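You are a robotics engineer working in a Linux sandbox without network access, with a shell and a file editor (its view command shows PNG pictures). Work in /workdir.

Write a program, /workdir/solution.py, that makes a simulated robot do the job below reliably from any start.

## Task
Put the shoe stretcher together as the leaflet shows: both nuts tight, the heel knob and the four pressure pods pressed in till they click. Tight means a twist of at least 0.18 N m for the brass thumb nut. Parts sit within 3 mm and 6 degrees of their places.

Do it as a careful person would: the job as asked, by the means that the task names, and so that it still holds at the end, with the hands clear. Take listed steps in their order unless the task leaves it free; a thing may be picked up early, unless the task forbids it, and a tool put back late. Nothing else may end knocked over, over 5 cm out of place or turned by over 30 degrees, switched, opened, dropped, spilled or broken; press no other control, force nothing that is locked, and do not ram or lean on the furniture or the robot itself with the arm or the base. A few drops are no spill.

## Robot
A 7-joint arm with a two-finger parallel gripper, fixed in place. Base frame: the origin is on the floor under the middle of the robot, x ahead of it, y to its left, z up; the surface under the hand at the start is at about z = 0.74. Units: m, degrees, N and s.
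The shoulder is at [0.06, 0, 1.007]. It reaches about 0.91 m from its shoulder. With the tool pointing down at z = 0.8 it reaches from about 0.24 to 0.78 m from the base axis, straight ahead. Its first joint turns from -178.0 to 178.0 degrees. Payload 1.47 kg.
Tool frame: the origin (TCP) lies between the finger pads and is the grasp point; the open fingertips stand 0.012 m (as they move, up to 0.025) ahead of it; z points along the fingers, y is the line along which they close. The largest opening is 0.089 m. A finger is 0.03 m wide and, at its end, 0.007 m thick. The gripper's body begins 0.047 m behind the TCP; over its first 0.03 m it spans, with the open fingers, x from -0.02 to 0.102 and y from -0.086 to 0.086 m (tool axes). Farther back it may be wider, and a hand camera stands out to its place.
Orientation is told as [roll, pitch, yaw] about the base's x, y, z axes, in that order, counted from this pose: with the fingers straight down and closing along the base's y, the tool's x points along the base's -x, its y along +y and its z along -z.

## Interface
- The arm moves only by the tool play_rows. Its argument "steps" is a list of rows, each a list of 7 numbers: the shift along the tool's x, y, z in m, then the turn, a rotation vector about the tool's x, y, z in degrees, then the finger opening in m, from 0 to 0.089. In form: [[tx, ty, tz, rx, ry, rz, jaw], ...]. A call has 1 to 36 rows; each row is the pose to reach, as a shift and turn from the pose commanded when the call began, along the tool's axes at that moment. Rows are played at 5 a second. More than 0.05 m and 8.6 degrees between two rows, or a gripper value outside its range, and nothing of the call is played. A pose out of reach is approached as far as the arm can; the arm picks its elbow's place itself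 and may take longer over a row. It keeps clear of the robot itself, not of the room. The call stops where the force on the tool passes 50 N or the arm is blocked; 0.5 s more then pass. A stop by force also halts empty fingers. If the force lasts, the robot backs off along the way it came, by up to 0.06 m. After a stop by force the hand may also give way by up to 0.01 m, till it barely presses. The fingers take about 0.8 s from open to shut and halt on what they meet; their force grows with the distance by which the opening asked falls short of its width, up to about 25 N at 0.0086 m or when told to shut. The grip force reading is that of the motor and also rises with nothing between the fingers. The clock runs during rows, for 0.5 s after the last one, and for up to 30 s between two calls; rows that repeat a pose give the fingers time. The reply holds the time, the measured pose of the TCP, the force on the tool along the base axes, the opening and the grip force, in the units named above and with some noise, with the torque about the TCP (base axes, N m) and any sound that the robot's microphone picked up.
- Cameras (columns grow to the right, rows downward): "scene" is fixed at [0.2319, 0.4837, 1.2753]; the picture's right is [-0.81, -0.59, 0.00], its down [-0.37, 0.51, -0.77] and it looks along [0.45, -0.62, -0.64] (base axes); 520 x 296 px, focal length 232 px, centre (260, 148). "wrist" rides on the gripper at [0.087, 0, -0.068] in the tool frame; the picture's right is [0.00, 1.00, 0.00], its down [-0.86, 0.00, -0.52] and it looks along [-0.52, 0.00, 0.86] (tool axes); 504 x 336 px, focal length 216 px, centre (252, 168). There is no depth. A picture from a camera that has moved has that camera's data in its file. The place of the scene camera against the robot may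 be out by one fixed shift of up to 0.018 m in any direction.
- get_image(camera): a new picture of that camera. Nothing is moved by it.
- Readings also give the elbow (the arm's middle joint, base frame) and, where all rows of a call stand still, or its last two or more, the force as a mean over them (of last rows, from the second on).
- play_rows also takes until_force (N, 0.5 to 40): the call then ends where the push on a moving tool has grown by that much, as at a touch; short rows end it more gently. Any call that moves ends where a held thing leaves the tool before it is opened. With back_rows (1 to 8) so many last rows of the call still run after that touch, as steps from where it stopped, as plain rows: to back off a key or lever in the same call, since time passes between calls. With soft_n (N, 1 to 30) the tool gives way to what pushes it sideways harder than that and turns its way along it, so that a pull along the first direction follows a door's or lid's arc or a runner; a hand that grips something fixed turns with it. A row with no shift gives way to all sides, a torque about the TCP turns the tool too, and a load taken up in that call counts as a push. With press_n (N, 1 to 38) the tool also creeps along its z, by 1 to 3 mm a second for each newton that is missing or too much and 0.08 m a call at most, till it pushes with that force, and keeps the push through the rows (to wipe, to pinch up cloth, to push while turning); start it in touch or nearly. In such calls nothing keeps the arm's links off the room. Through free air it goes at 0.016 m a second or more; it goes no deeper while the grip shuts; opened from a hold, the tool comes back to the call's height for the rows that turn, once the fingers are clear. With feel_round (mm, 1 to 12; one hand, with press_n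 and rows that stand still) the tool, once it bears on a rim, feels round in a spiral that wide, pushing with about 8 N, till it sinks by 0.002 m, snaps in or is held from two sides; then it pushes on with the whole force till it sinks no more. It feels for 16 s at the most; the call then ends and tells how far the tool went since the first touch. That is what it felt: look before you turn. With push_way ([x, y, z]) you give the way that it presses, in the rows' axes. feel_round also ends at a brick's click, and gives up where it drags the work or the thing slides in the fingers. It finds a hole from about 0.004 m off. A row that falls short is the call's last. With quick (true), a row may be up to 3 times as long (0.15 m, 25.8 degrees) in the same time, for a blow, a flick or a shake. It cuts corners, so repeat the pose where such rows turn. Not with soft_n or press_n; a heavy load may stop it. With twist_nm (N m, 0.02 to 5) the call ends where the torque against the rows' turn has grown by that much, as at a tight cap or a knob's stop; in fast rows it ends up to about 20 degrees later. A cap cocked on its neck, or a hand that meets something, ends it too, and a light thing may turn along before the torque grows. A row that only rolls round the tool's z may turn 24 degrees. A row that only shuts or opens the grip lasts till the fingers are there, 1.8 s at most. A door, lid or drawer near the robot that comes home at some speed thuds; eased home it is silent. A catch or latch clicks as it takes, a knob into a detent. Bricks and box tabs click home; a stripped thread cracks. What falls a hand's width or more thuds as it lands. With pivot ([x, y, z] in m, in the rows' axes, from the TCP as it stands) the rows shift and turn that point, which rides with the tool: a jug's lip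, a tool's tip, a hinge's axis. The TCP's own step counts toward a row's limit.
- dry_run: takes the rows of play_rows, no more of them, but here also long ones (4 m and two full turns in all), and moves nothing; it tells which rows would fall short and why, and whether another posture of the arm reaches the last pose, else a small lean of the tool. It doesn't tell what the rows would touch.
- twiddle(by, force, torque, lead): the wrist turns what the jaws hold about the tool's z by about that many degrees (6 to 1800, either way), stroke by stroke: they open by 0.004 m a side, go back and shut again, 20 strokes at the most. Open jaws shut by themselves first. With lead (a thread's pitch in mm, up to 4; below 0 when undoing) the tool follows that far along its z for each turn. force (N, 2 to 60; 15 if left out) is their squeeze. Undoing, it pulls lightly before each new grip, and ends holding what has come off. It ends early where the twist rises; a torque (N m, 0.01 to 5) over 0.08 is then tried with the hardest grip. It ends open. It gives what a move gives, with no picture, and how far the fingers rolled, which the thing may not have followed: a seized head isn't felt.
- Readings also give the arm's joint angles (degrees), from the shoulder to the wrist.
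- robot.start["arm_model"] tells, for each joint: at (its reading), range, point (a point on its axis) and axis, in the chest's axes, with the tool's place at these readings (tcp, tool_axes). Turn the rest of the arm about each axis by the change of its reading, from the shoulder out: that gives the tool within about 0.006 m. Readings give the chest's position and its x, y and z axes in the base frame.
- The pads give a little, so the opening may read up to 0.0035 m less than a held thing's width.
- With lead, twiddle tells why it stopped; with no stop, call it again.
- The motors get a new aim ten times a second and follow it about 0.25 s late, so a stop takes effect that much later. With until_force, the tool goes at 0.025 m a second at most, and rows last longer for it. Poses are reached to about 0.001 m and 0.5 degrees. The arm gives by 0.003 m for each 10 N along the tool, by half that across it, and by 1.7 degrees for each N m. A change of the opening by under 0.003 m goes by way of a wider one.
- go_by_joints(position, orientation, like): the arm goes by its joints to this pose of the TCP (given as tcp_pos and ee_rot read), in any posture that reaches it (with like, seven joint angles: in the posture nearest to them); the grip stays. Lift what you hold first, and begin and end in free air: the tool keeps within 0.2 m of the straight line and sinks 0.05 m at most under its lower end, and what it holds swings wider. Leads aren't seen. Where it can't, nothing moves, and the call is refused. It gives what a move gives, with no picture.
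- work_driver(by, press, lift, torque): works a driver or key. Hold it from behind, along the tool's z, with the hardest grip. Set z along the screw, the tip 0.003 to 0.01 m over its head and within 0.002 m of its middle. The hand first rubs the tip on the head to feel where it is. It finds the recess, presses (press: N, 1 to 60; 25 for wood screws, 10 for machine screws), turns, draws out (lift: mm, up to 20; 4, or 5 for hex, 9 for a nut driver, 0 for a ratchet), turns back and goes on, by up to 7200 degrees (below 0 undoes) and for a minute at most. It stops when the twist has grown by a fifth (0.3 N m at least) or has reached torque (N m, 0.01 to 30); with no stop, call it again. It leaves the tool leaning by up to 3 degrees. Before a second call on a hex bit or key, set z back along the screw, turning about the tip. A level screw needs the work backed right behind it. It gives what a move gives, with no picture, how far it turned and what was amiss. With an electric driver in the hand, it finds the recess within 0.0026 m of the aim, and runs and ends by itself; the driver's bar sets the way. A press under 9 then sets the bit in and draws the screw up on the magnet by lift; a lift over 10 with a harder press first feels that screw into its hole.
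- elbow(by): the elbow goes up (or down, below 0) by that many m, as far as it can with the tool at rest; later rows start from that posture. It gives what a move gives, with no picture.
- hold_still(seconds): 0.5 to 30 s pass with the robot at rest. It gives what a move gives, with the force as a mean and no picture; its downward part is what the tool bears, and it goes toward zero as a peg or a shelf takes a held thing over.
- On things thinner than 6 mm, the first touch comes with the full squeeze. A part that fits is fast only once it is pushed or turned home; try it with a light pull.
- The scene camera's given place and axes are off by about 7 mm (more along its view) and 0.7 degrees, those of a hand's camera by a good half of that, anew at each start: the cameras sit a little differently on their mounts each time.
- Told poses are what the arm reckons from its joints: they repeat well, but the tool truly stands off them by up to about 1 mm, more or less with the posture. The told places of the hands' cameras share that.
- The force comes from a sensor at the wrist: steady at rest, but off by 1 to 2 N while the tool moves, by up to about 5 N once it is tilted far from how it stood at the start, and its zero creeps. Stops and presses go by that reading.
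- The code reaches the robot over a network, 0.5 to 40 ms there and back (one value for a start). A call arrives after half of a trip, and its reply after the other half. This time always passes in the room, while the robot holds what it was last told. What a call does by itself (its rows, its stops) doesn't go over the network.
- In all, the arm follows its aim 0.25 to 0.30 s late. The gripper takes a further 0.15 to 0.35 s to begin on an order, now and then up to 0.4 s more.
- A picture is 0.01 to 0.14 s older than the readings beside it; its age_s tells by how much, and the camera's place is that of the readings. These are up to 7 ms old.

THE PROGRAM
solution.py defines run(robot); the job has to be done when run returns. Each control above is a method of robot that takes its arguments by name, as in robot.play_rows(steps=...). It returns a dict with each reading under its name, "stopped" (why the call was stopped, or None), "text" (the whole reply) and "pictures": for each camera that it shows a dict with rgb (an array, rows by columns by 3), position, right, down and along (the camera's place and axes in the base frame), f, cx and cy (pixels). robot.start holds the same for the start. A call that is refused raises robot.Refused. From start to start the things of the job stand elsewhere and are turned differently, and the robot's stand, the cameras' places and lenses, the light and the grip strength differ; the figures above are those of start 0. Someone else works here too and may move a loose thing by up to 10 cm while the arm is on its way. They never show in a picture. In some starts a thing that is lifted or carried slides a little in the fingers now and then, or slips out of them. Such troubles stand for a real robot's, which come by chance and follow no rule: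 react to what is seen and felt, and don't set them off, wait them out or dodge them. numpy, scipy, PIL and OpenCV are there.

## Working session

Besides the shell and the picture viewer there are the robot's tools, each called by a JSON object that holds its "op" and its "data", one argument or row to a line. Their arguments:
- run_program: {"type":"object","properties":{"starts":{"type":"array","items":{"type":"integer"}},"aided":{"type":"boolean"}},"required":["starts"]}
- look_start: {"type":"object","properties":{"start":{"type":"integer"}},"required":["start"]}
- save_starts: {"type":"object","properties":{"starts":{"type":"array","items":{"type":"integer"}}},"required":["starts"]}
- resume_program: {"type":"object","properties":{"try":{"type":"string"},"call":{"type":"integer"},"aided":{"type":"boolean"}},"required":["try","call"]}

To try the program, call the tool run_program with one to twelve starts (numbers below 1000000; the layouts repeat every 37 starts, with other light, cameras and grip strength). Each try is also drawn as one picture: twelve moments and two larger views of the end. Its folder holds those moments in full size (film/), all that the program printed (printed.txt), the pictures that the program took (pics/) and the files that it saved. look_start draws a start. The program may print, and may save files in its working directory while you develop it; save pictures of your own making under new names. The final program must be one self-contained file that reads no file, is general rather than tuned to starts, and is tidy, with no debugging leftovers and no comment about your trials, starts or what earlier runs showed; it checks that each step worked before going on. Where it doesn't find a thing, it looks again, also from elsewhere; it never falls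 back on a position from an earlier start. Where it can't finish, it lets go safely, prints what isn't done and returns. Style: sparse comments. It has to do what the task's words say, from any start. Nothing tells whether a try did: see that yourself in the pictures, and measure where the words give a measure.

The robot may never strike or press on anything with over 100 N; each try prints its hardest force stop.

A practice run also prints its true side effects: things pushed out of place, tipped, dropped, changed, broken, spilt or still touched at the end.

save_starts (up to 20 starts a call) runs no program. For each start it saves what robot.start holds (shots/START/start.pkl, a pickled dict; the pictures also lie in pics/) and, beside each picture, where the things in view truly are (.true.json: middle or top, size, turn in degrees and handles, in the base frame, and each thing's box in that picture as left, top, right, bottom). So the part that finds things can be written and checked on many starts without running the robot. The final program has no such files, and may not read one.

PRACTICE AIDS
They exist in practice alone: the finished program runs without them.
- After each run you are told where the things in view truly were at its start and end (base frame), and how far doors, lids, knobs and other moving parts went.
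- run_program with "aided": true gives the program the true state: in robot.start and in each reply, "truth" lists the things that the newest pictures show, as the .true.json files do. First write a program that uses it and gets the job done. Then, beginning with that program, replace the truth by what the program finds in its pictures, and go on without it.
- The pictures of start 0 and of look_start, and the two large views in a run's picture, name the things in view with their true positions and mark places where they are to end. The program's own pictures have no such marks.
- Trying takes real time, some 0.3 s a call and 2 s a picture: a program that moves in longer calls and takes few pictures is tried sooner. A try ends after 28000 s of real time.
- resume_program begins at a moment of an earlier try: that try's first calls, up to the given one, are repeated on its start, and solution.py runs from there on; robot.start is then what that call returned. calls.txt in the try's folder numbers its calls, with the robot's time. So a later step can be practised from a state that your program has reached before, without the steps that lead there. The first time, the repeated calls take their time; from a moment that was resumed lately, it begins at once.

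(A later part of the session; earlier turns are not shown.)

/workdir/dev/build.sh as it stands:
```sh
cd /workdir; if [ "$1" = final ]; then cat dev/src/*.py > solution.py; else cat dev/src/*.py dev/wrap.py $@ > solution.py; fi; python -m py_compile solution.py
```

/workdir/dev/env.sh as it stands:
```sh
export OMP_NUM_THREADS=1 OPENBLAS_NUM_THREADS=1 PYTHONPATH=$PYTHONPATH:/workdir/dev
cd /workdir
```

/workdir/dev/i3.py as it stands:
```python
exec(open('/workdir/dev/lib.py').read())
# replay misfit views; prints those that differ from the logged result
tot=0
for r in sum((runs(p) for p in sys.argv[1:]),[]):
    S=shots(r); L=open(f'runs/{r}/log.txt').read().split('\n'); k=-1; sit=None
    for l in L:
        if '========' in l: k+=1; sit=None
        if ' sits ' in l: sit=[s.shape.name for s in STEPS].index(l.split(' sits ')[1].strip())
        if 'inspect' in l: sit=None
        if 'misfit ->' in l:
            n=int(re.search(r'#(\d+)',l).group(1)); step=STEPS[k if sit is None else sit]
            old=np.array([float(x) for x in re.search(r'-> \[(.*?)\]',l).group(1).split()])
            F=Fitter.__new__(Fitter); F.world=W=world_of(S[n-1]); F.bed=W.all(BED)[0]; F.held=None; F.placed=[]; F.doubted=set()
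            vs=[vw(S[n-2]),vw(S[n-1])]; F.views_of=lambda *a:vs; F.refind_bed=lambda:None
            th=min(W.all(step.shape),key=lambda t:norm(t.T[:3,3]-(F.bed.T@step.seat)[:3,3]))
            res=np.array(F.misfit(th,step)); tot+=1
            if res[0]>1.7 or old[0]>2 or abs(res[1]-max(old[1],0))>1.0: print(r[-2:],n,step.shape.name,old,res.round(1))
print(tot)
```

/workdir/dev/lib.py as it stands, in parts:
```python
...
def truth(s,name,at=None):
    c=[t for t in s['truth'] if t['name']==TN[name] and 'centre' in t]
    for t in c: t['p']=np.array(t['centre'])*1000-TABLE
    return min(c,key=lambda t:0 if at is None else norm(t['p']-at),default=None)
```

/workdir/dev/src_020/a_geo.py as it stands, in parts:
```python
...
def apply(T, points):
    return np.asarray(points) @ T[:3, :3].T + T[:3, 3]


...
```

```bash
cd /workdir && grep -n "misfit" runs/026_start63/log.txt | grep " #9[0-9] " | cut -c1-200; echo; grep -n " #9[0-9] \| #8[89] " runs/026_start63/log.txt | cut -c1-190 | head -40; cat runs/027_start26/printed.txt | tail -20
```

```text
123: 473.8 c301 #94   misfit -> [0.3 5.6] TRUE d[-0.3  0.3 -0. ] yaw -62.0 tilt 0 
136: 706.7 c339 #96   misfit -> [ 0.4 -0.8] TRUE d[0.1 0.4 0.4] yaw -76.0 tilt 0 

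111: 435.7 c275 #89     track_bed -> True [-0. -0.] 0.01 
112: 435.7 c275 #89    misfit -> [ 0.8 -0.2] TRUE d[0.3 0.3 0.7] yaw -48.0 tilt 0 
113: 435.7 c275 #89   plan -> w26 (0, 0)>(0, 0) at [ 0.  0. 22.] g39,39 SEAT 
114: 449.0 c284 #91   pick -> N20.7 gap 25.1 off [ 0.5  0.  -0.4] [ 0.3 -0.1  0.1] 
115: 453.2 c287 #92   measure_hold -> True q0.74 TRUE d[-0.2 -0.4  0.4] yaw -66.0 tilt 0 
116: 453.2 c287 #92   track_bed -> True [-0.4  1.4] 1.20 
117: 459.2 c292 #92     ~ [459.2 344.3  99. ] g25.1 stopped in row 5: touch 
118: 460.5 c293 #92     ~ [459.4 344.6  98.9] g25.1 stopped in row 4: touch 
119: 466.1 c294 #92      ~ [459.  342.4  90.4] g25.1 stopped in row 5: it sank and bears again, or is held from two sides {'the tool went since the first touch': [-0.001, -0.0027, -0.0083]}
120: 466.1 c294 #92   press -> (8,) {'feel_round': 3} [459.  342.4  90.4] tip 65.5 F[-0.7 -0.1  6. ] 
121: 467.1 c295 #92   release at [24.7 24.8 63.4] yaw -89.9 tilt 0.3 F[ 0.3  0.1 -0.1]
122: 473.8 c301 #94    track_bed -> True [ 0.3 -1.3] -1.19 
123: 473.8 c301 #94   misfit -> [0.3 5.6] TRUE d[-0.3  0.3 -0. ] yaw -62.0 tilt 0 
124: 473.8 c301 #94   tighten 
125: 544.9 c307 #94      ~ [459.2 342.5  89.5] g38.3  {'fingers rolled': 1090.0, 'strokes': 7}
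126: 606.0 c308 #94      ~ [459.3 342.3  87.2] g38.3  {'fingers rolled': 900.0, 'strokes': 6}
127: 631.6 c309 #94      ~ [459.1 342.5  86.8] g38.3 the twist at the wrist rose to the torque asked for {'fingers rolled': 133.0, 'strokes': 3}
128: 639.5 c313 #94       ~ [458.9 342.6  85.2] g25.1 stopped in row 11: the torque grew by the amount asked 
129: 641.0 c314 #94    wring -> 0.12 True j7 89.5 
130: 656.4 c319 #94    wring -> 0.28 False j7 138.9 
131: 673.6 c324 #94    wring -> 0.28 False j7 141.2 
132: 690.6 c329 #94    wring -> 0.28 False j7 142.6 
133: 700.0 c333 #94       ~ [459.2 342.4  86.1] g25.1 stopped in row 14: the torque grew by the amount asked 
134: 701.6 c334 #94    wring -> 0.18 True j7 98.7 
135: 706.7 c339 #96    track_bed -> True [ 0.  -0.1] -0.02 
136: 706.7 c339 #96   misfit -> [ 0.4 -0.8] TRUE d[0.1 0.4 0.4] yaw -76.0 tilt 0 
137: 706.7 c339 #96  bring ======== thumb nut
138: 713.6 c345 #99    inspect -> [717. 116.   5.] 170 thumb nut [717. 116.   5.] t0 q0.83 [('wood', [771.0, 203.0])] 
139: 713.6 c345 #99   find -> [717.4 116.2   5.4] yaw -1.2 tilt 0.0 q0.83 TRUE d[-0.4  0.8 -0.4] yaw 71.0 tilt 0 
140: 713.6 c345 #99   plan -> w26 (0, 0)>(0, 0) at [-0. -0. 22.] g39,39 SEAT 
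```

```bash
cd /workdir && cat dev/src/c_view.py dev/src/d_find.py
```

```text
# ---------------------------------------------------------------- seeing

# lowest and highest hue, lowest and highest saturation, lowest brightness
COLOURS = {'green': (95, 165, .07, 2, 0), 'wood': (25, 36, .34, .66, 0), 'brass': (35.5, 64, .38, 2, 0),
           'blue': (200, 245, .28, 2, 0), 'orange': (12, 27, .5, 2, 0), 'red': (-12, 12, .35, 2, 0),
           'paper': (-200, 200, -1, .2, 1.2), 'floor': (25, 42, .17, .4, 0), 'table': (-200, 200, -1, .07, .45)}


def paint(image, points, value=1):
    hull = cv2.convexHull(np.round(np.clip(points, -4000, 4000) * 16).astype(np.int32))
    return cv2.fillConvexPoly(image, hull, value, shift=4)


def sample(image, points, outside=0):
    points = np.asarray(points, np.float32)
    flat = points.reshape(len(points), -1, 2)
    values = cv2.remap(image, flat, None, cv2.INTER_LINEAR, borderValue=(outside,) * 3)
    return values.reshape(points.shape[:-1] + image.shape[2:])


def ramp(x, low, high):
    return np.clip((x - low) / (high - low), 0, 1)


class View:
    """A picture of the wrist camera, balanced so that the table is grey and of brightness 1."""

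    def __init__(self, picture, tool, gap, camera):
        self.tool, self.camera, self.f = tool, camera, picture['f']
        self.centre = np.array([picture['cx'], picture['cy']]) - 0.5
        rgb = picture['rgb'].astype(np.float32)
        self.free = np.ones(rgb.shape[:2], np.float32)
        self.free[-16:] = 0
        for piece in fingers(gap):
            paint(self.free, self.project(apply(tool, piece)), 0)
        self.free = cv2.erode(self.free, disc(2), borderValue=0)
        pixels = cv2.blur(rgb, (5, 5))[self.free > 0][::7]
        grey = pixels[(np.ptp(pixels, axis=1) < 0.2 * pixels.max(1)) & (pixels.max(1) > 50)]
        if len(grey) > 2000:
            level = grey.mean(1, keepdims=True)
            camera.grey = np.median(grey / level, axis=0) * np.median(level)
        self.rgb = rgb / np.float32(camera.grey)
        self.hsv = cv2.cvtColor(cv2.GaussianBlur(self.rgb, (0, 0), 0.7) + 0.02, cv2.COLOR_RGB2HSV)
        self.maps = {}

    @property
    def eye(self):
        return self.tool @ self.camera.mount

    def project(self, points, eye=None):
        eye = self.eye if eye is None else eye
        q = (np.asarray(points) - eye[:3, 3]) @ eye[:3, :3]
        return q[..., :2] / np.maximum(q[..., 2:], 5) * self.f + self.centre

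    def ground(self, pixels, z):
        eye, q = self.eye, (np.asarray(pixels) - self.centre) / self.f
        ray = q @ eye[:3, :2].T + eye[:3, 2]
        return eye[:3, 3] + ray * (z - eye[2, 3]) / np.minimum(ray[..., 2:], -1e-3)

    def sees(self, point):
        return sample(self.free, self.project([point]))[0] > 0.5

    def cover(self, things):
        image = np.zeros_like(self.free)
        for thing in things:
            for piece in thing.shape.pieces:
                paint(image, self.project(apply(thing.T, piece)))
        return cv2.dilate(image, disc(2))

    def colour(self, name):
        if name not in self.maps:
            hue, sat, value = cv2.split(self.hsv)
            low, high, pale, deep, dark = COLOURS[name]
            off = np.abs(wrap(hue - (low + high) / 2)) - (high - low) / 2
            within = np.minimum(sat - pale, deep - sat)
            self.maps[name] = ramp(off, 1.5, -1.5) * ramp(within, -.02, .02) * (value > dark)
        return self.maps[name]


def rim(points, view, spacing):
    """Points spaced along the pictured outline of a convex set, their normals, and its sides."""
    pixels = view.project(points)
    order = cv2.convexHull(pixels.astype(np.float32), returnPoints=False)[:, 0]
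    after = np.roll(order, -1)
    sides = pixels[after] - pixels[order]
    lengths = norm(sides, axis=1) + 1e-9
    normals = sides[:, ::-1] * [1, -1] / lengths[:, None]
    ends = np.cumsum(lengths)
    count = int(np.clip(ends[-1] / spacing, 6, 200))
    at = (np.arange(count) + 0.5) * ends[-1] / count
    k = np.searchsorted(ends, at)
    share = ((ends[k] - at) / lengths[k])[:, None]
    spaced = points[order[k]] * share + points[after[k]] * (1 - share)
    return spaced, normals[k], (normals, (normals * pixels[order]).sum(1))


def hidden(points, eye, shape, T):
    """Which of the points the thing hides from the eye."""
    points, eye = apply(inv(T), points), apply(inv(T), eye)
    result = np.zeros(len(points), bool)
    for planes in shape.planes:
        start = points @ planes[:, :3].T + planes[:, 3] - 1.0
        rate = (eye - points) @ planes[:, :3].T + 1e-9
        enter = np.where(rate < 0, -start / rate, 0).max(1)
        result |= np.maximum(enter, 0.025) < np.where(rate > 0, -start / rate, 1).min(1)
    return result


def outline(shape, T, view, others=()):
    """Visible edge points of a thing: places, normals in the picture, shades and whether coloured."""
    eye = view.eye[:3, 3]
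    rims = [rim(apply(T, piece), view, 8 if shape is SPINDLE and k else 3) for k, piece in enumerate(shape.pieces)]
    points, normals = np.vstack([r[0] for r in rims]), np.vstack([r[1] for r in rims])
    owner = np.repeat(np.arange(len(rims)), [len(r[0]) for r in rims])
    coloured = owner < shape.coloured
    beside = view.project(points) + normals * 0.7
    keep = np.ones(len(points), bool)
    for k, (_, _, (sides, offsets)) in enumerate(rims):
        keep &= ((beside @ sides.T - offsets).max(1) > 0) | (~coloured & (k < shape.coloured) & (shape is BED))
    rows = [np.c_[points, normals, np.zeros(len(points)), coloured][keep]]
    for corners, normal, shade in shape.marks:
        corners = apply(T, corners)
        if between(T[:3, :3] @ normal, eye - corners[0]) < 68:
            points, normals, _ = rim(corners, view, 2)
            rows.append(np.c_[points, normals, np.tile([shade, 0], (len(points), 1))])
    rows = np.vstack(rows)
    rows = rows[sample(view.free, view.project(rows[:, :3])) > 0.99]
    for other, place in others:
        rows = rows[~hidden(rows[:, :3], eye, other, place)]
    return rows[:, :3], rows[:, 3:5], rows[:, 5], rows[:, 6] > 0


def edges(shape, T, view, span, others=()):
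    """Seeks the true edge across each point of the outline, up to span pixels off."""
    points, normals, shades, coloured = outline(shape, T, view, others)
    if not len(points):
        return points, normals, normals, shades, shades
    steps = np.arange(-np.ceil(span) - 2, np.ceil(span) + 2.1, 0.5)
    pixels = view.project(points)
    lines = pixels[:, None] + normals[:, None] * steps[:, None]
    along = normals[:, None, ::-1] * [0.7, -0.7]
    profile = (sample(view.rgb, lines + along) + sample(view.rgb, lines - along)) / 2
    change = (profile[:, 5:-1] + profile[:, 4:-2] - profile[:, 2:-4] - profile[:, 1:-5]) / 2
    light = change.mean(2)
    strength = np.hypot(light, 1.5 * norm(change - light[..., None], axis=2))
    strength = np.where(shades[:, None] == 0, strength, np.maximum(-shades[:, None] * light, 0))
    match = sample(view.colour(shape.colour), lines) if coloured.any() else np.zeros(lines.shape[:2])
    fall = np.clip(match[:, :-6] - match[:, 6:], -0.2, 1)
    merit = np.sqrt(np.minimum(strength, 0.6)) * np.where(coloured[:, None], 0.35 + 0.65 * fall, 1)
    peak = (strength[:, 1:-1] >= strength[:, :-2]) & (strength[:, 1:-1] > strength[:, 2:])
    merit = merit[:, 1:-1] * peak * np.exp(-0.5 * (steps[4:-4] / span) ** 2)
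    row, best = np.arange(len(points)), merit.argmax(1)
    before, top, after = (strength[row, best + k] for k in range(3))
    offset = steps[4 + best] + np.clip(0.25 * (after - before) / (2 * top - before - after + 1e-9), -0.25, 0.25)
    weight = ramp(top, 0.03, 0.12) * peak[row, best]
    hit = weight * np.exp(-0.6 * offset ** 2) * np.where(coloured, 0.55 + 0.45 * fall[row, best + 1], 1)
    return points, normals, pixels + normals * offset[:, None], weight * (1 + np.abs(shades)), hit


FLAT = np.eye(6)[[0, 1, 5]]
LEVEL = np.eye(6)[[0, 1, 2, 5]]
FREE = np.eye(6)


def nudge(step):
    return pose(step[3:], step[:3])


def refine(shape, T, views, freedom=FLAT, spans=(6, 4, 3, 2, 2), others=(), axes=np.eye(4), stiffness=0):
    """Moves T, along the given freedoms, until the thing's outline lies on the pictured edges."""
    spring, moved = np.eye(len(freedom)) * stiffness, np.zeros(len(freedom))
    for span in spans:
        frame = axes.copy()
        frame[:3, 3] = apply(T, shape.middle)
        trials = [frame @ nudge(f * 0.01) @ inv(frame) for f in freedom]
        slopes, errors, weights = [], [], []
        for view in views:
            points, normals, found, weight, _ = edges(shape, T, view, span, others)
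            pixels = view.project(np.array([points, *(apply(t, points) for t in trials)]))
            slopes.append(((pixels[1:] - pixels[0]) * normals).sum(2).T / 0.01)
            errors.append(((found - pixels[0]) * normals).sum(1))
            weights.append(weight)
        weights.append(np.full(len(freedom), sum(map(np.sum, weights))))
        step = robust_step([*slopes, spring], [*errors, -spring @ moved], weights, span / 4)
        T, moved = frame @ nudge(step @ freedom) @ inv(frame) @ T, moved + step
    return T


def robust_step(slopes, errors, weights, scale):
    slopes, errors, weights = np.vstack(slopes), np.concatenate(errors), np.concatenate(weights)
    step = np.zeros(slopes.shape[1])
    for widen in (3, 2, 1, 1):
        weighted = slopes.T * weights / (1 + ((errors - slopes @ step) / (scale * widen)) ** 2)
        step = np.linalg.solve(weighted @ slopes + 0.05 * np.eye(len(step)), weighted @ errors)
    return step


def calibrate(camera, T, views):
    """Finds how the camera sits on the hand, and the bed's pose, from views of the bed."""
    told = camera.mount.copy()
    for span in (12, 9, 6, 4, 3, 2, 2):
        trials = [T @ nudge(f * 0.01) @ inv(T) for f in FLAT]
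        off = inv(told) @ camera.mount
        slopes, errors, weights = [np.eye(9)[3:]], [-np.r_[off[:3, 3], turn_of(off)]], [np.repeat([0.1, 5], 3)]
        for view in views:
            points, normals, found, weight, _ = edges(BED, T, view, span)
            pixels = view.project(points)
            moved = [view.project(apply(t, points)) for t in trials]
            moved += [view.project(points, view.eye @ nudge(f * 0.01)) for f in FREE]
            slopes.append(((np.array(moved) - pixels) * normals).sum(2).T / 0.01)
            errors.append(((found - pixels) * normals).sum(1))
            weights.append(weight)
        step = robust_step(slopes, errors, weights, span / 4)
        T, camera.mount = T @ nudge(step[:3] @ FLAT), camera.mount @ nudge(step[3:])
    return T


class Thing:
    def __init__(self, shape, T, quality=0.0):
        self.shape, self.T, self.quality = shape, T, quality
        self.mounted = False

    @property
    def middle(self):
        return apply(self.T, self.shape.middle)

    @property
    def bottom(self):
        return apply(self.T, self.shape.points)[:, 2].min()


def judge(shape, T, views, others=()):
    """The thing at T, with the share of its outline that the pictures bear out."""
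    hits = np.concatenate([edges(shape, T, view, 2, others)[4] for view in views])
    return Thing(shape, T, hits.sum() / (len(hits) + 2))


def fitted(guesses, views, freedom, others=(), axes=np.eye(4), merit=lambda thing: thing.quality):
    """The best of several guessed poses, after refining them."""
    def fit(shape, T, spans):
        return judge(shape, refine(shape, T, views, freedom, spans, others, axes), views, others)

    rough = sorted((fit(shape, T, (5, 3, 2)) for shape, T in guesses), key=merit)
    return max((fit(thing.shape, thing.T, (3, 2, 2)) for thing in rough[-4:]), key=merit, default=Thing(None, None))


def grid(centre, half, cell, z):
    steps = np.arange(-half, half + 1) * cell
    x, y = np.meshgrid(steps + centre[0], steps + centre[1])
    return np.dstack([x, y, np.full_like(x, z)])


def matches(shape, rests, views, evidence, spot, reach):
    """Slides the thing's silhouette over the pictures, at every heading; the best poses, with scores."""
    points = np.vstack(shape.pieces[:shape.coloured])
    anchor = (points.min(0) + points.max(0)) / 2
    radius = norm(points - anchor, axis=1).max()
    cell, step = np.clip(radius / 16, 1, 4), np.clip(550 // shape.radius, 3, 20)
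    half = int(radius * 1.25 / cell) + 3
    results = []
    for rest in rests:
        x, y, z = apply(rest, anchor)
        plane = grid(spot, half + int(reach / cell), cell, z)
        maps = [sample(image, view.project(plane)) for view, image in zip(views, evidence)]
        turns = shape.axis is None or abs(rest[2, :3] @ shape.axis) < 0.99
        scored = []
        for yaw in np.arange(0, 360 if turns else 1, step):
            T, total = shift(*spot, 0) @ rz(yaw) @ shift(-x, -y, 0) @ rest, 0
            pieces = [apply(T, piece) for piece in shape.pieces[:shape.coloured]]
            for view, image in zip(views, maps):
                mask = np.zeros((2 * half + 1,) * 2, np.float32)
                for piece in pieces:
                    paint(mask, (view.ground(view.project(piece), z)[:, :2] - spot) / cell + half)
                total += cv2.matchTemplate(image, 1.5 * mask - 0.5 * cv2.dilate(mask, disc(2)), cv2.TM_CCORR)
            _, score, _, at = cv2.minMaxLoc(total)
            scored.append((score * cell ** 2, shift(*(np.array(at) - len(total) // 2) * cell, 0) @ T))
        values = np.array([score for score, _ in scored])
        peaks = (values >= np.roll(values, 1)) & (values >= np.roll(values, -1)) | (shape is SPINDLE)
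        results += [(score, shape, T) for (score, T), peak in zip(scored, peaks) if peak]
    return results


def tumbles(shape):
    """Evenly spread ways of lying, for a thing that leans on something."""
    rolls = [0] if shape.axis is not None else None
    return [shape.laid(ry(tilt) @ rz(roll)) for tilt in range(15, 180, 25)
            for roll in rolls or np.linspace(0, 360, int(3 + 10 * np.sin(np.radians(tilt))), endpoint=False)]


def hole_pairs(view, tops):
    """Poses of the link that two dark spots on a grey ground would suit."""
    value = view.hsv[..., 2]
    size = int(np.clip(6 * view.f / view.eye[2, 3], 3, 12))
    around = cv2.morphologyEx(value, cv2.MORPH_CLOSE, disc(size))
    _, _, stats, spots = cv2.connectedComponentsWithStats(np.uint8((value < 0.68 * around) & (around > 0.4)))
    pale = cv2.blur(view.hsv[..., 1], (3 * size,) * 2)
    compact = (stats[:, 2:4].max(1) <= 2.2 * np.minimum(stats[:, 2:4].min(1), size)) & (stats[:, 4] >= size ** 2 / 6)
    spots = spots[compact & (sample(pale, spots) < 0.2) & (sample(view.free, spots) > 0.5)]
    poses = []
    for top in tops:
        places = view.ground(spots, top)
        spacing = norm(places[:, None] - places, axis=2)
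        for a, b in np.argwhere(np.triu(np.abs(spacing - 52) < 4.5)):
            along = np.linspace(spots[a], spots[b], 11)[2:-2]
            if sample(view.hsv[..., 1], along).max() < 0.2 and (sample(value / around, along) > 0.8).all():
                poses.append(shift(*(places[a] + places[b]) / 2 - UP * 7) @ rz(bearing(places[a] - places[b])))
    return poses
```

```bash
cd /workdir && cat dev/x_nuts.py; . dev/env.sh; python - <<'E'
import re
s=open('dev/i3.py').read()
s=s.replace("if '========' in l: k+=1; sit=None","""if '========' in l:
            nm=l.split('======== ')[1].strip(); sit=None
            c=[i for i in range(k+1,len(STEPS)) if STEPS[i].shape.name==nm]; k=c[0] if c else [s.shape.name for s in STEPS].index(nm)""")
s=s.replace("print(r[-2:],n,step.shape.name,old,res.round(1))","""
                t=truth(S[n-1],step.shape.name,th.middle) if S[n-1]['truth'] else None
                print(r,n,step.shape.name,old,res.round(1),'true',t and (t['p']-apply(F.bed.T@step.seat,step.shape.middle)).round(1),t and t['tilt'])""")
open('dev/i3.py','w').write(s)
E
nproc; (python dev/i3.py '026*' > /tmp/a1 & python dev/i3.py '022_start5*' '022_start9*' > /tmp/a2 & python dev/i3.py '022_start6*' > /tmp/a3 & python dev/i3.py '019_start5*' > /tmp/a4 ; wait); cat /tmp/a1 /tmp/a2 /tmp/a3 /tmp/a4
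```

```text
del STEPS[8:]
1
026_start26 22 wedge [4.  1.5] [4.  1.5] true [-3.5  3.4  3.5] 11
026_start26 54 left toe block [ 0.5 -1.3] [ 0.5 -1.3] true [-0.8  0.9  0. ] 0
026_start26 94 spindle [ 4.  -4.4] [2.9 0. ] true [0.4 2.  0. ] 11
026_start26 96 spindle [ 4.7 -4.8] [3.3 0. ] true [0.4 2.  0. ] 11
026_start26 98 heel block [ 0.3 -1.1] [ 0.3 -1.1] true [-0.2 -0.1 -0.5] 0
026_start63 46 left toe block [ 0.4 -1.2] [ 0.4 -1.2] true [-0.7  0.2  0. ] 0
026_start63 94 link [0.3 5.6] [1.5 1.1] true [0.2 0.9 0.5] 0
026_start63 106 thumb nut [ 0.7 -1.5] [ 0.7 -1.5] true [-0.3  0.3 -0.4] 0
026_start63 110 spindle [2.  0.5] [2.  0.5] true [-1.1  1.1  0. ] 11
026_start91 86 spindle [ 1.3 -1.5] [2.2 0. ] true [ 0.5 -0.9  0. ] 11
95
022_start59 22 wedge [3.7 2. ] [3.7 2. ] true [-2.3  2.9  3.5] 11
022_start59 96 thumb nut [ 0.3 -1. ] [ 0.3 -1. ] true [-0.8  0.1 -0.4] 0
022_start59 146 orange pod [ 1.1 -1.5] [ 1.1 -1.5] true [-0.4  0.   0.5] 0
022_start59 150 spindle [ 1.6 -0.6] [1.8 0. ] true [0.1 0.9 0. ] 11
022_start91 46 left toe block [ 0.3 -1.1] [ 0.3 -1.1] true [-1.  -0.4  0. ] 0
022_start91 54 right toe block [ 0.7 -1.1] [ 0.7 -1.1] true [-0.6 -0.9  0. ] 0
116
022_start60 139 spindle [ 1.4 -1.9] [ 1.4 -1.9] true [0.5 0.3 0. ] 11
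022_start62 137 spindle [ 2.1 -0.4] [2.2 0. ] true [0.3 0.5 0. ] 11
022_start63 22 wedge [inf inf] [inf inf] true [-6.1  5.4  3.5] 11
85
019_start54 137 orange pod [inf inf] [inf inf] true [-3.3 10.2  5.5] 90
019_start54 183 spindle [1.9 0.3] [1.8 0. ] true [ 1.1 -1.1  0. ] 11
019_start55 22 wedge [ 0.7 -1.2] [ 0.7 -1.2] true [ 0.1  0.4 -0.5] 0
019_start55 139 spindle [ 1.6 -1.3] [2.3 0. ] true [0.1 1.6 0. ] 11
019_start56 139 spindle [1.8 0.7] [1.8 0.7] true [0.6 1.1 0. ] 11
100
```

```bash
cd /workdir && grep -n "========\|!!\|misfit\| sits" runs/026_start63/log.txt | cut -c1-150; echo; sed -n 1,30p runs/026_start26/log.txt | cut -c1-200; tail -22 runs/026_start26/log.txt | cut -c1-170
```

```text
5:  42.9 c29 #14  bring ======== wedge
24: 129.4 c64 #22   misfit -> [ 0.5 -0.8] TRUE d[-0.4  0.4  0.3] yaw -49.0 tilt 0 
25: 129.4 c64 #22  bring ======== spindle
36: 178.4 c95 #30   misfit -> [ 0.4 -1.1] TRUE d[-0.9  0.9  1.1] yaw -48.0 tilt 11 
37: 178.4 c95 #30  bring ======== heel block
47: 222.4 c125 #38   misfit -> [ 0.4 -0.4] TRUE d[ 0.1  0.2 -0.1] yaw -48.0 tilt 0 
48: 222.4 c125 #38  bring ======== left toe block
57: 272.0 c154 #46   misfit -> [ 0.4 -1.2] TRUE d[-0.3  0.1  1.2] yaw -49.0 tilt 0 
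58: 272.0 c154 #46  sits spindle
60: 277.6 c158 #48   misfit -> [ 0.3 -0.9] TRUE d[-1.   0.9  0.9] yaw -48.0 tilt 11 
61: 277.6 c158 #48  bring ======== right toe block
70: 320.7 c187 #56   misfit -> [ 0.6 -0.8] TRUE d[0.4 0.7 0.8] yaw -48.0 tilt 0 
71: 320.7 c187 #56  sits spindle
73: 326.8 c191 #58   misfit -> [ 0.1 -1. ] TRUE d[-0.9  1.3  1. ] yaw -48.0 tilt 11 
74: 326.8 c191 #58  bring ======== link
83: 370.4 c220 #66   misfit -> [0.9 0.2] TRUE d[0.5 0.3 0.3] yaw -48.0 tilt 0 
84: 370.4 c220 #66  bring ======== thumb nut
95: 408.4 c251 #77   sits wedge
97: 412.9 c255 #79    misfit -> [ 0.9 -1.4] TRUE d[0.2 0.6 0.9] yaw -49.0 tilt 0 
98: 412.9 c255 #79   sits spindle
100: 417.8 c259 #81    misfit -> [ 1.  -1.3] TRUE d[0.2 0.8 1.3] yaw -48.0 tilt 11 
101: 417.8 c259 #81   sits heel block
103: 422.2 c263 #83    misfit -> [ 0.7 -0.3] TRUE d[-0.2  0.1 -0.2] yaw -48.0 tilt 0 
104: 422.2 c263 #83   sits left toe block
106: 427.3 c267 #85    misfit -> [ 0.7 -0.6] TRUE d[-0.4  0.1  0.6] yaw -49.0 tilt 0 
107: 427.3 c267 #85   sits right toe block
109: 431.7 c271 #87    misfit -> [ 0.5 -0.8] TRUE d[0.2 0.9 0.8] yaw -48.0 tilt 0 
110: 431.7 c271 #87   sits link
112: 435.7 c275 #89    misfit -> [ 0.8 -0.2] TRUE d[0.3 0.3 0.7] yaw -48.0 tilt 0 
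123: 473.8 c301 #94   misfit -> [0.3 5.6] TRUE d[-0.3  0.3 -0. ] yaw -62.0 tilt 0 
136: 706.7 c339 #96   misfit -> [ 0.4 -0.8] TRUE d[0.1 0.4 0.4] yaw -76.0 tilt 0 
137: 706.7 c339 #96  bring ======== thumb nut
147: 747.0 c368 #104   misfit -> [0.2 5.2] TRUE d[-0.1  0.4  0.4] yaw 83.0 tilt 0 
160: 982.7 c406 #106   misfit -> [ 0.7 -1.5] TRUE d[ 0.3 -0.1  1.1] yaw 68.0 tilt 0 
161: 982.7 c406 #106  sits wedge
163: 986.5 c410 #108   misfit -> [ 0.4 -1. ] TRUE d[-0.3  0.6  0.5] yaw -49.0 tilt 0 
164: 986.5 c410 #108  sits spindle
166: 991.8 c414 #110   misfit -> [2.  0.5] TRUE d[-0.6  2.3 -0.5] yaw -48.0 tilt 11 
167: 991.8 c414 #110  sits heel block
169: 996.5 c418 #112   misfit -> [ 0.6 -0.5] TRUE d[ 0.2  0.1 -0. ] yaw -48.0 tilt 0 

   2.9 c2 #1   sweep 
  36.8 c26 #13   raise_elbow [ 10.2  23.7  46.5 112.4 -21.5  52.7 -21.4]
  37.8 c27 #13      ~ [377.4 417.1 123.8] g88.8  {'out of reach, approached as far as the arm can': 'row 1'}
  41.3 c29 #14  get_bearings -> leaflet [708. 608. 132.] t0 q0.00; spindle [572. 353.  20.] t0 q0.77; link [771. 211.  14.] t0 q0.82; pod rack [588.  23.   7.] t0 q0.84; right toe block [144. 456.  18
  41.3 c29 #14  bring ======== wedge
  41.3 c29 #14     raise_elbow [  -7.5   15.1   52.7  121.7  -15.9   50.  -124.4]
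  64.1 c30 #14        ~ [413.5 330.6 132.1] g88.8  {'out of reach, approached as far as the arm can': 'row 1'}
  69.5 c36 #17    inspect -> [220. 276.  14.] 170 wedge [220. 276.  14.] t0 q0.72  [7.2s]
  69.5 c36 #17   find -> [220.2 276.2  13.5] yaw 136.8 tilt 0.0 q0.72 TRUE d[-0.2 -0.2 -0.5] yaw 137.0 tilt 0 [7.2s]
  69.5 c36 #17   plan -> w16 (0, 0)>(0, 0) at [ 0.   0.  20.5] g29,29 SEAT 
  88.9 c45 #19   pick -> N21.5 gap 16.5 off [ 0.2 -0.2 -0.2] [ 0.2  0.3 -0.2] 
  96.5 c48 #20   measure_hold -> True q0.57 TRUE d[-0.8  1.4  0. ] yaw -48.0 tilt 0 
  96.5 c48 #20   track_bed -> True [-0.4  0. ] -0.01 
 102.2 c53 #20     ~ [473.8 286.6  54.6] g16.5 stopped in row 4: touch 
 103.4 c54 #20     ~ [473.6 286.1  54.5] g16.5 stopped in row 4: touch 
 112.6 c55 #20      ~ [471.6 287.1  49.5] g16.5 stopped in row 5: it sank and bears again, or is held from two sides {'the tool went since the first touch': [-0.0027, 0.0006, -0.0048]}
 112.6 c55 #20   press -> (8,) {'feel_round': 3} [471.6 287.1  49.5] tip 24.5 F[-1.6 -0.   6.3] 
 113.6 c56 #20   release at [73.3 -0.2 16.5] yaw 0.1 tilt 0.2 F[ 1.   1.3 -1.3]
 120.2 c62 #22    track_bed -> True [-0.1  0.1] 0.04 
 120.2 c62 #22   misfit -> [4.  1.5] TRUE d[-1.1  0.5  2. ] yaw -48.0 tilt 11 
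 120.2 c62 #22   recover 
 126.9 c69 #25     track_bed -> True [0.4 0. ] 0.03 
 126.9 c69 #25    inspect -> [471. 289.  30.] 170 wedge [471. 289.  32.] t11 q0.82  
 126.9 c69 #25   find -> [470.6 289.1  31.6] yaw -48.5 tilt 10.8 q0.82 TRUE d[-0.6  0.9  0.4] yaw -48.0 tilt 11 
 126.9 c69 #25   plan -> w16 (11, 0)>(0, 0) at [ 0.   0.  20.5] g29,29 SEAT 
 140.9 c78 #27   pick -> N20.8 gap 16.5 off [ 0.4 -0.   0.3] [ 0.1 -0.4 -0.1] 
 143.8 c81 #28   measure_hold -> True q0.62 TRUE d[-0.1  1.5  1.1] yaw -48.0 tilt 1 
 143.8 c81 #28   track_bed -> True [-0.2 -0.2] 0.05 
 149.3 c85 #28   release at [75.   0.  14.5] yaw 0.0 tilt 0.1 F[-0.2  0.7 -0.9]
 156.0 c91 #30    track_bed -> True [-0.1  0.1] -0.07 
 838.3 c339 #88       ~ [420.3 306.5  85.4] g25.2 stopped in row 3: the torque grew by the amount asked 
 839.8 c340 #88    wring -> 0.12 True j7 -17.8 
 847.3 c344 #88       ~ [420.4 306.7  85.4] g25.2 stopped in row 7: the torque grew by the amount asked 
 849.0 c345 #88    wring -> 0.28 True j7 -6.2 
 853.7 c349 #88       ~ [420.4 306.8  85.4] g25.2 stopped in row 3: the torque grew by the amount asked 
 855.3 c350 #88    wring -> 0.28 True j7 -4.8 
 870.1 c355 #88    wring -> 0.28 False j7 64.7 
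 875.2 c360 #90    track_bed -> True [-0.  -0.3] -0.02 
 875.2 c360 #90   misfit -> [ 0.5 -0.5] TRUE d[-0.3  0.7  0.1] yaw 67.0 tilt 0 
 875.2 c360 #90  sits wedge
 879.4 c364 #92    track_bed -> True [-0.3  0.2] 0.04 
 879.4 c364 #92   misfit -> [ 0.5 -0.8] TRUE d[-0.3  0.6  0.3] yaw -49.0 tilt 0 
 879.4 c364 #92  sits spindle
 884.4 c368 #94    track_bed -> True [ 0.1 -0.7] 0.02 
 884.4 c368 #94   misfit -> [ 4.  -4.4] TRUE d[3.9 0.2 4.4] yaw -48.0 tilt 11 
 889.6 c372 #96    track_bed -> True [ 0.  -0.1] 0.02 
 889.6 c372 #96   misfit -> [ 4.7 -4.8] TRUE d[4.5 0.  4.8] yaw -48.0 tilt 11 
 889.6 c372 #96  sits heel block
 894.5 c376 #98    track_bed -> True [-0.2  0.9] 0.02 
 894.5 c376 #98   misfit -> [ 0.3 -1.1] TRUE d[-0.4 -0.1  0.6] yaw -48.0 tilt 0 
 894.5 c376 #98  recover 
 898.0 c378 #98  END cpu 82
```

```bash
cd /workdir && cp -r dev/src dev/src_028 && sh dev/build.sh && awk 'length>120' dev/src/*.py
```

```text
(no output)
```

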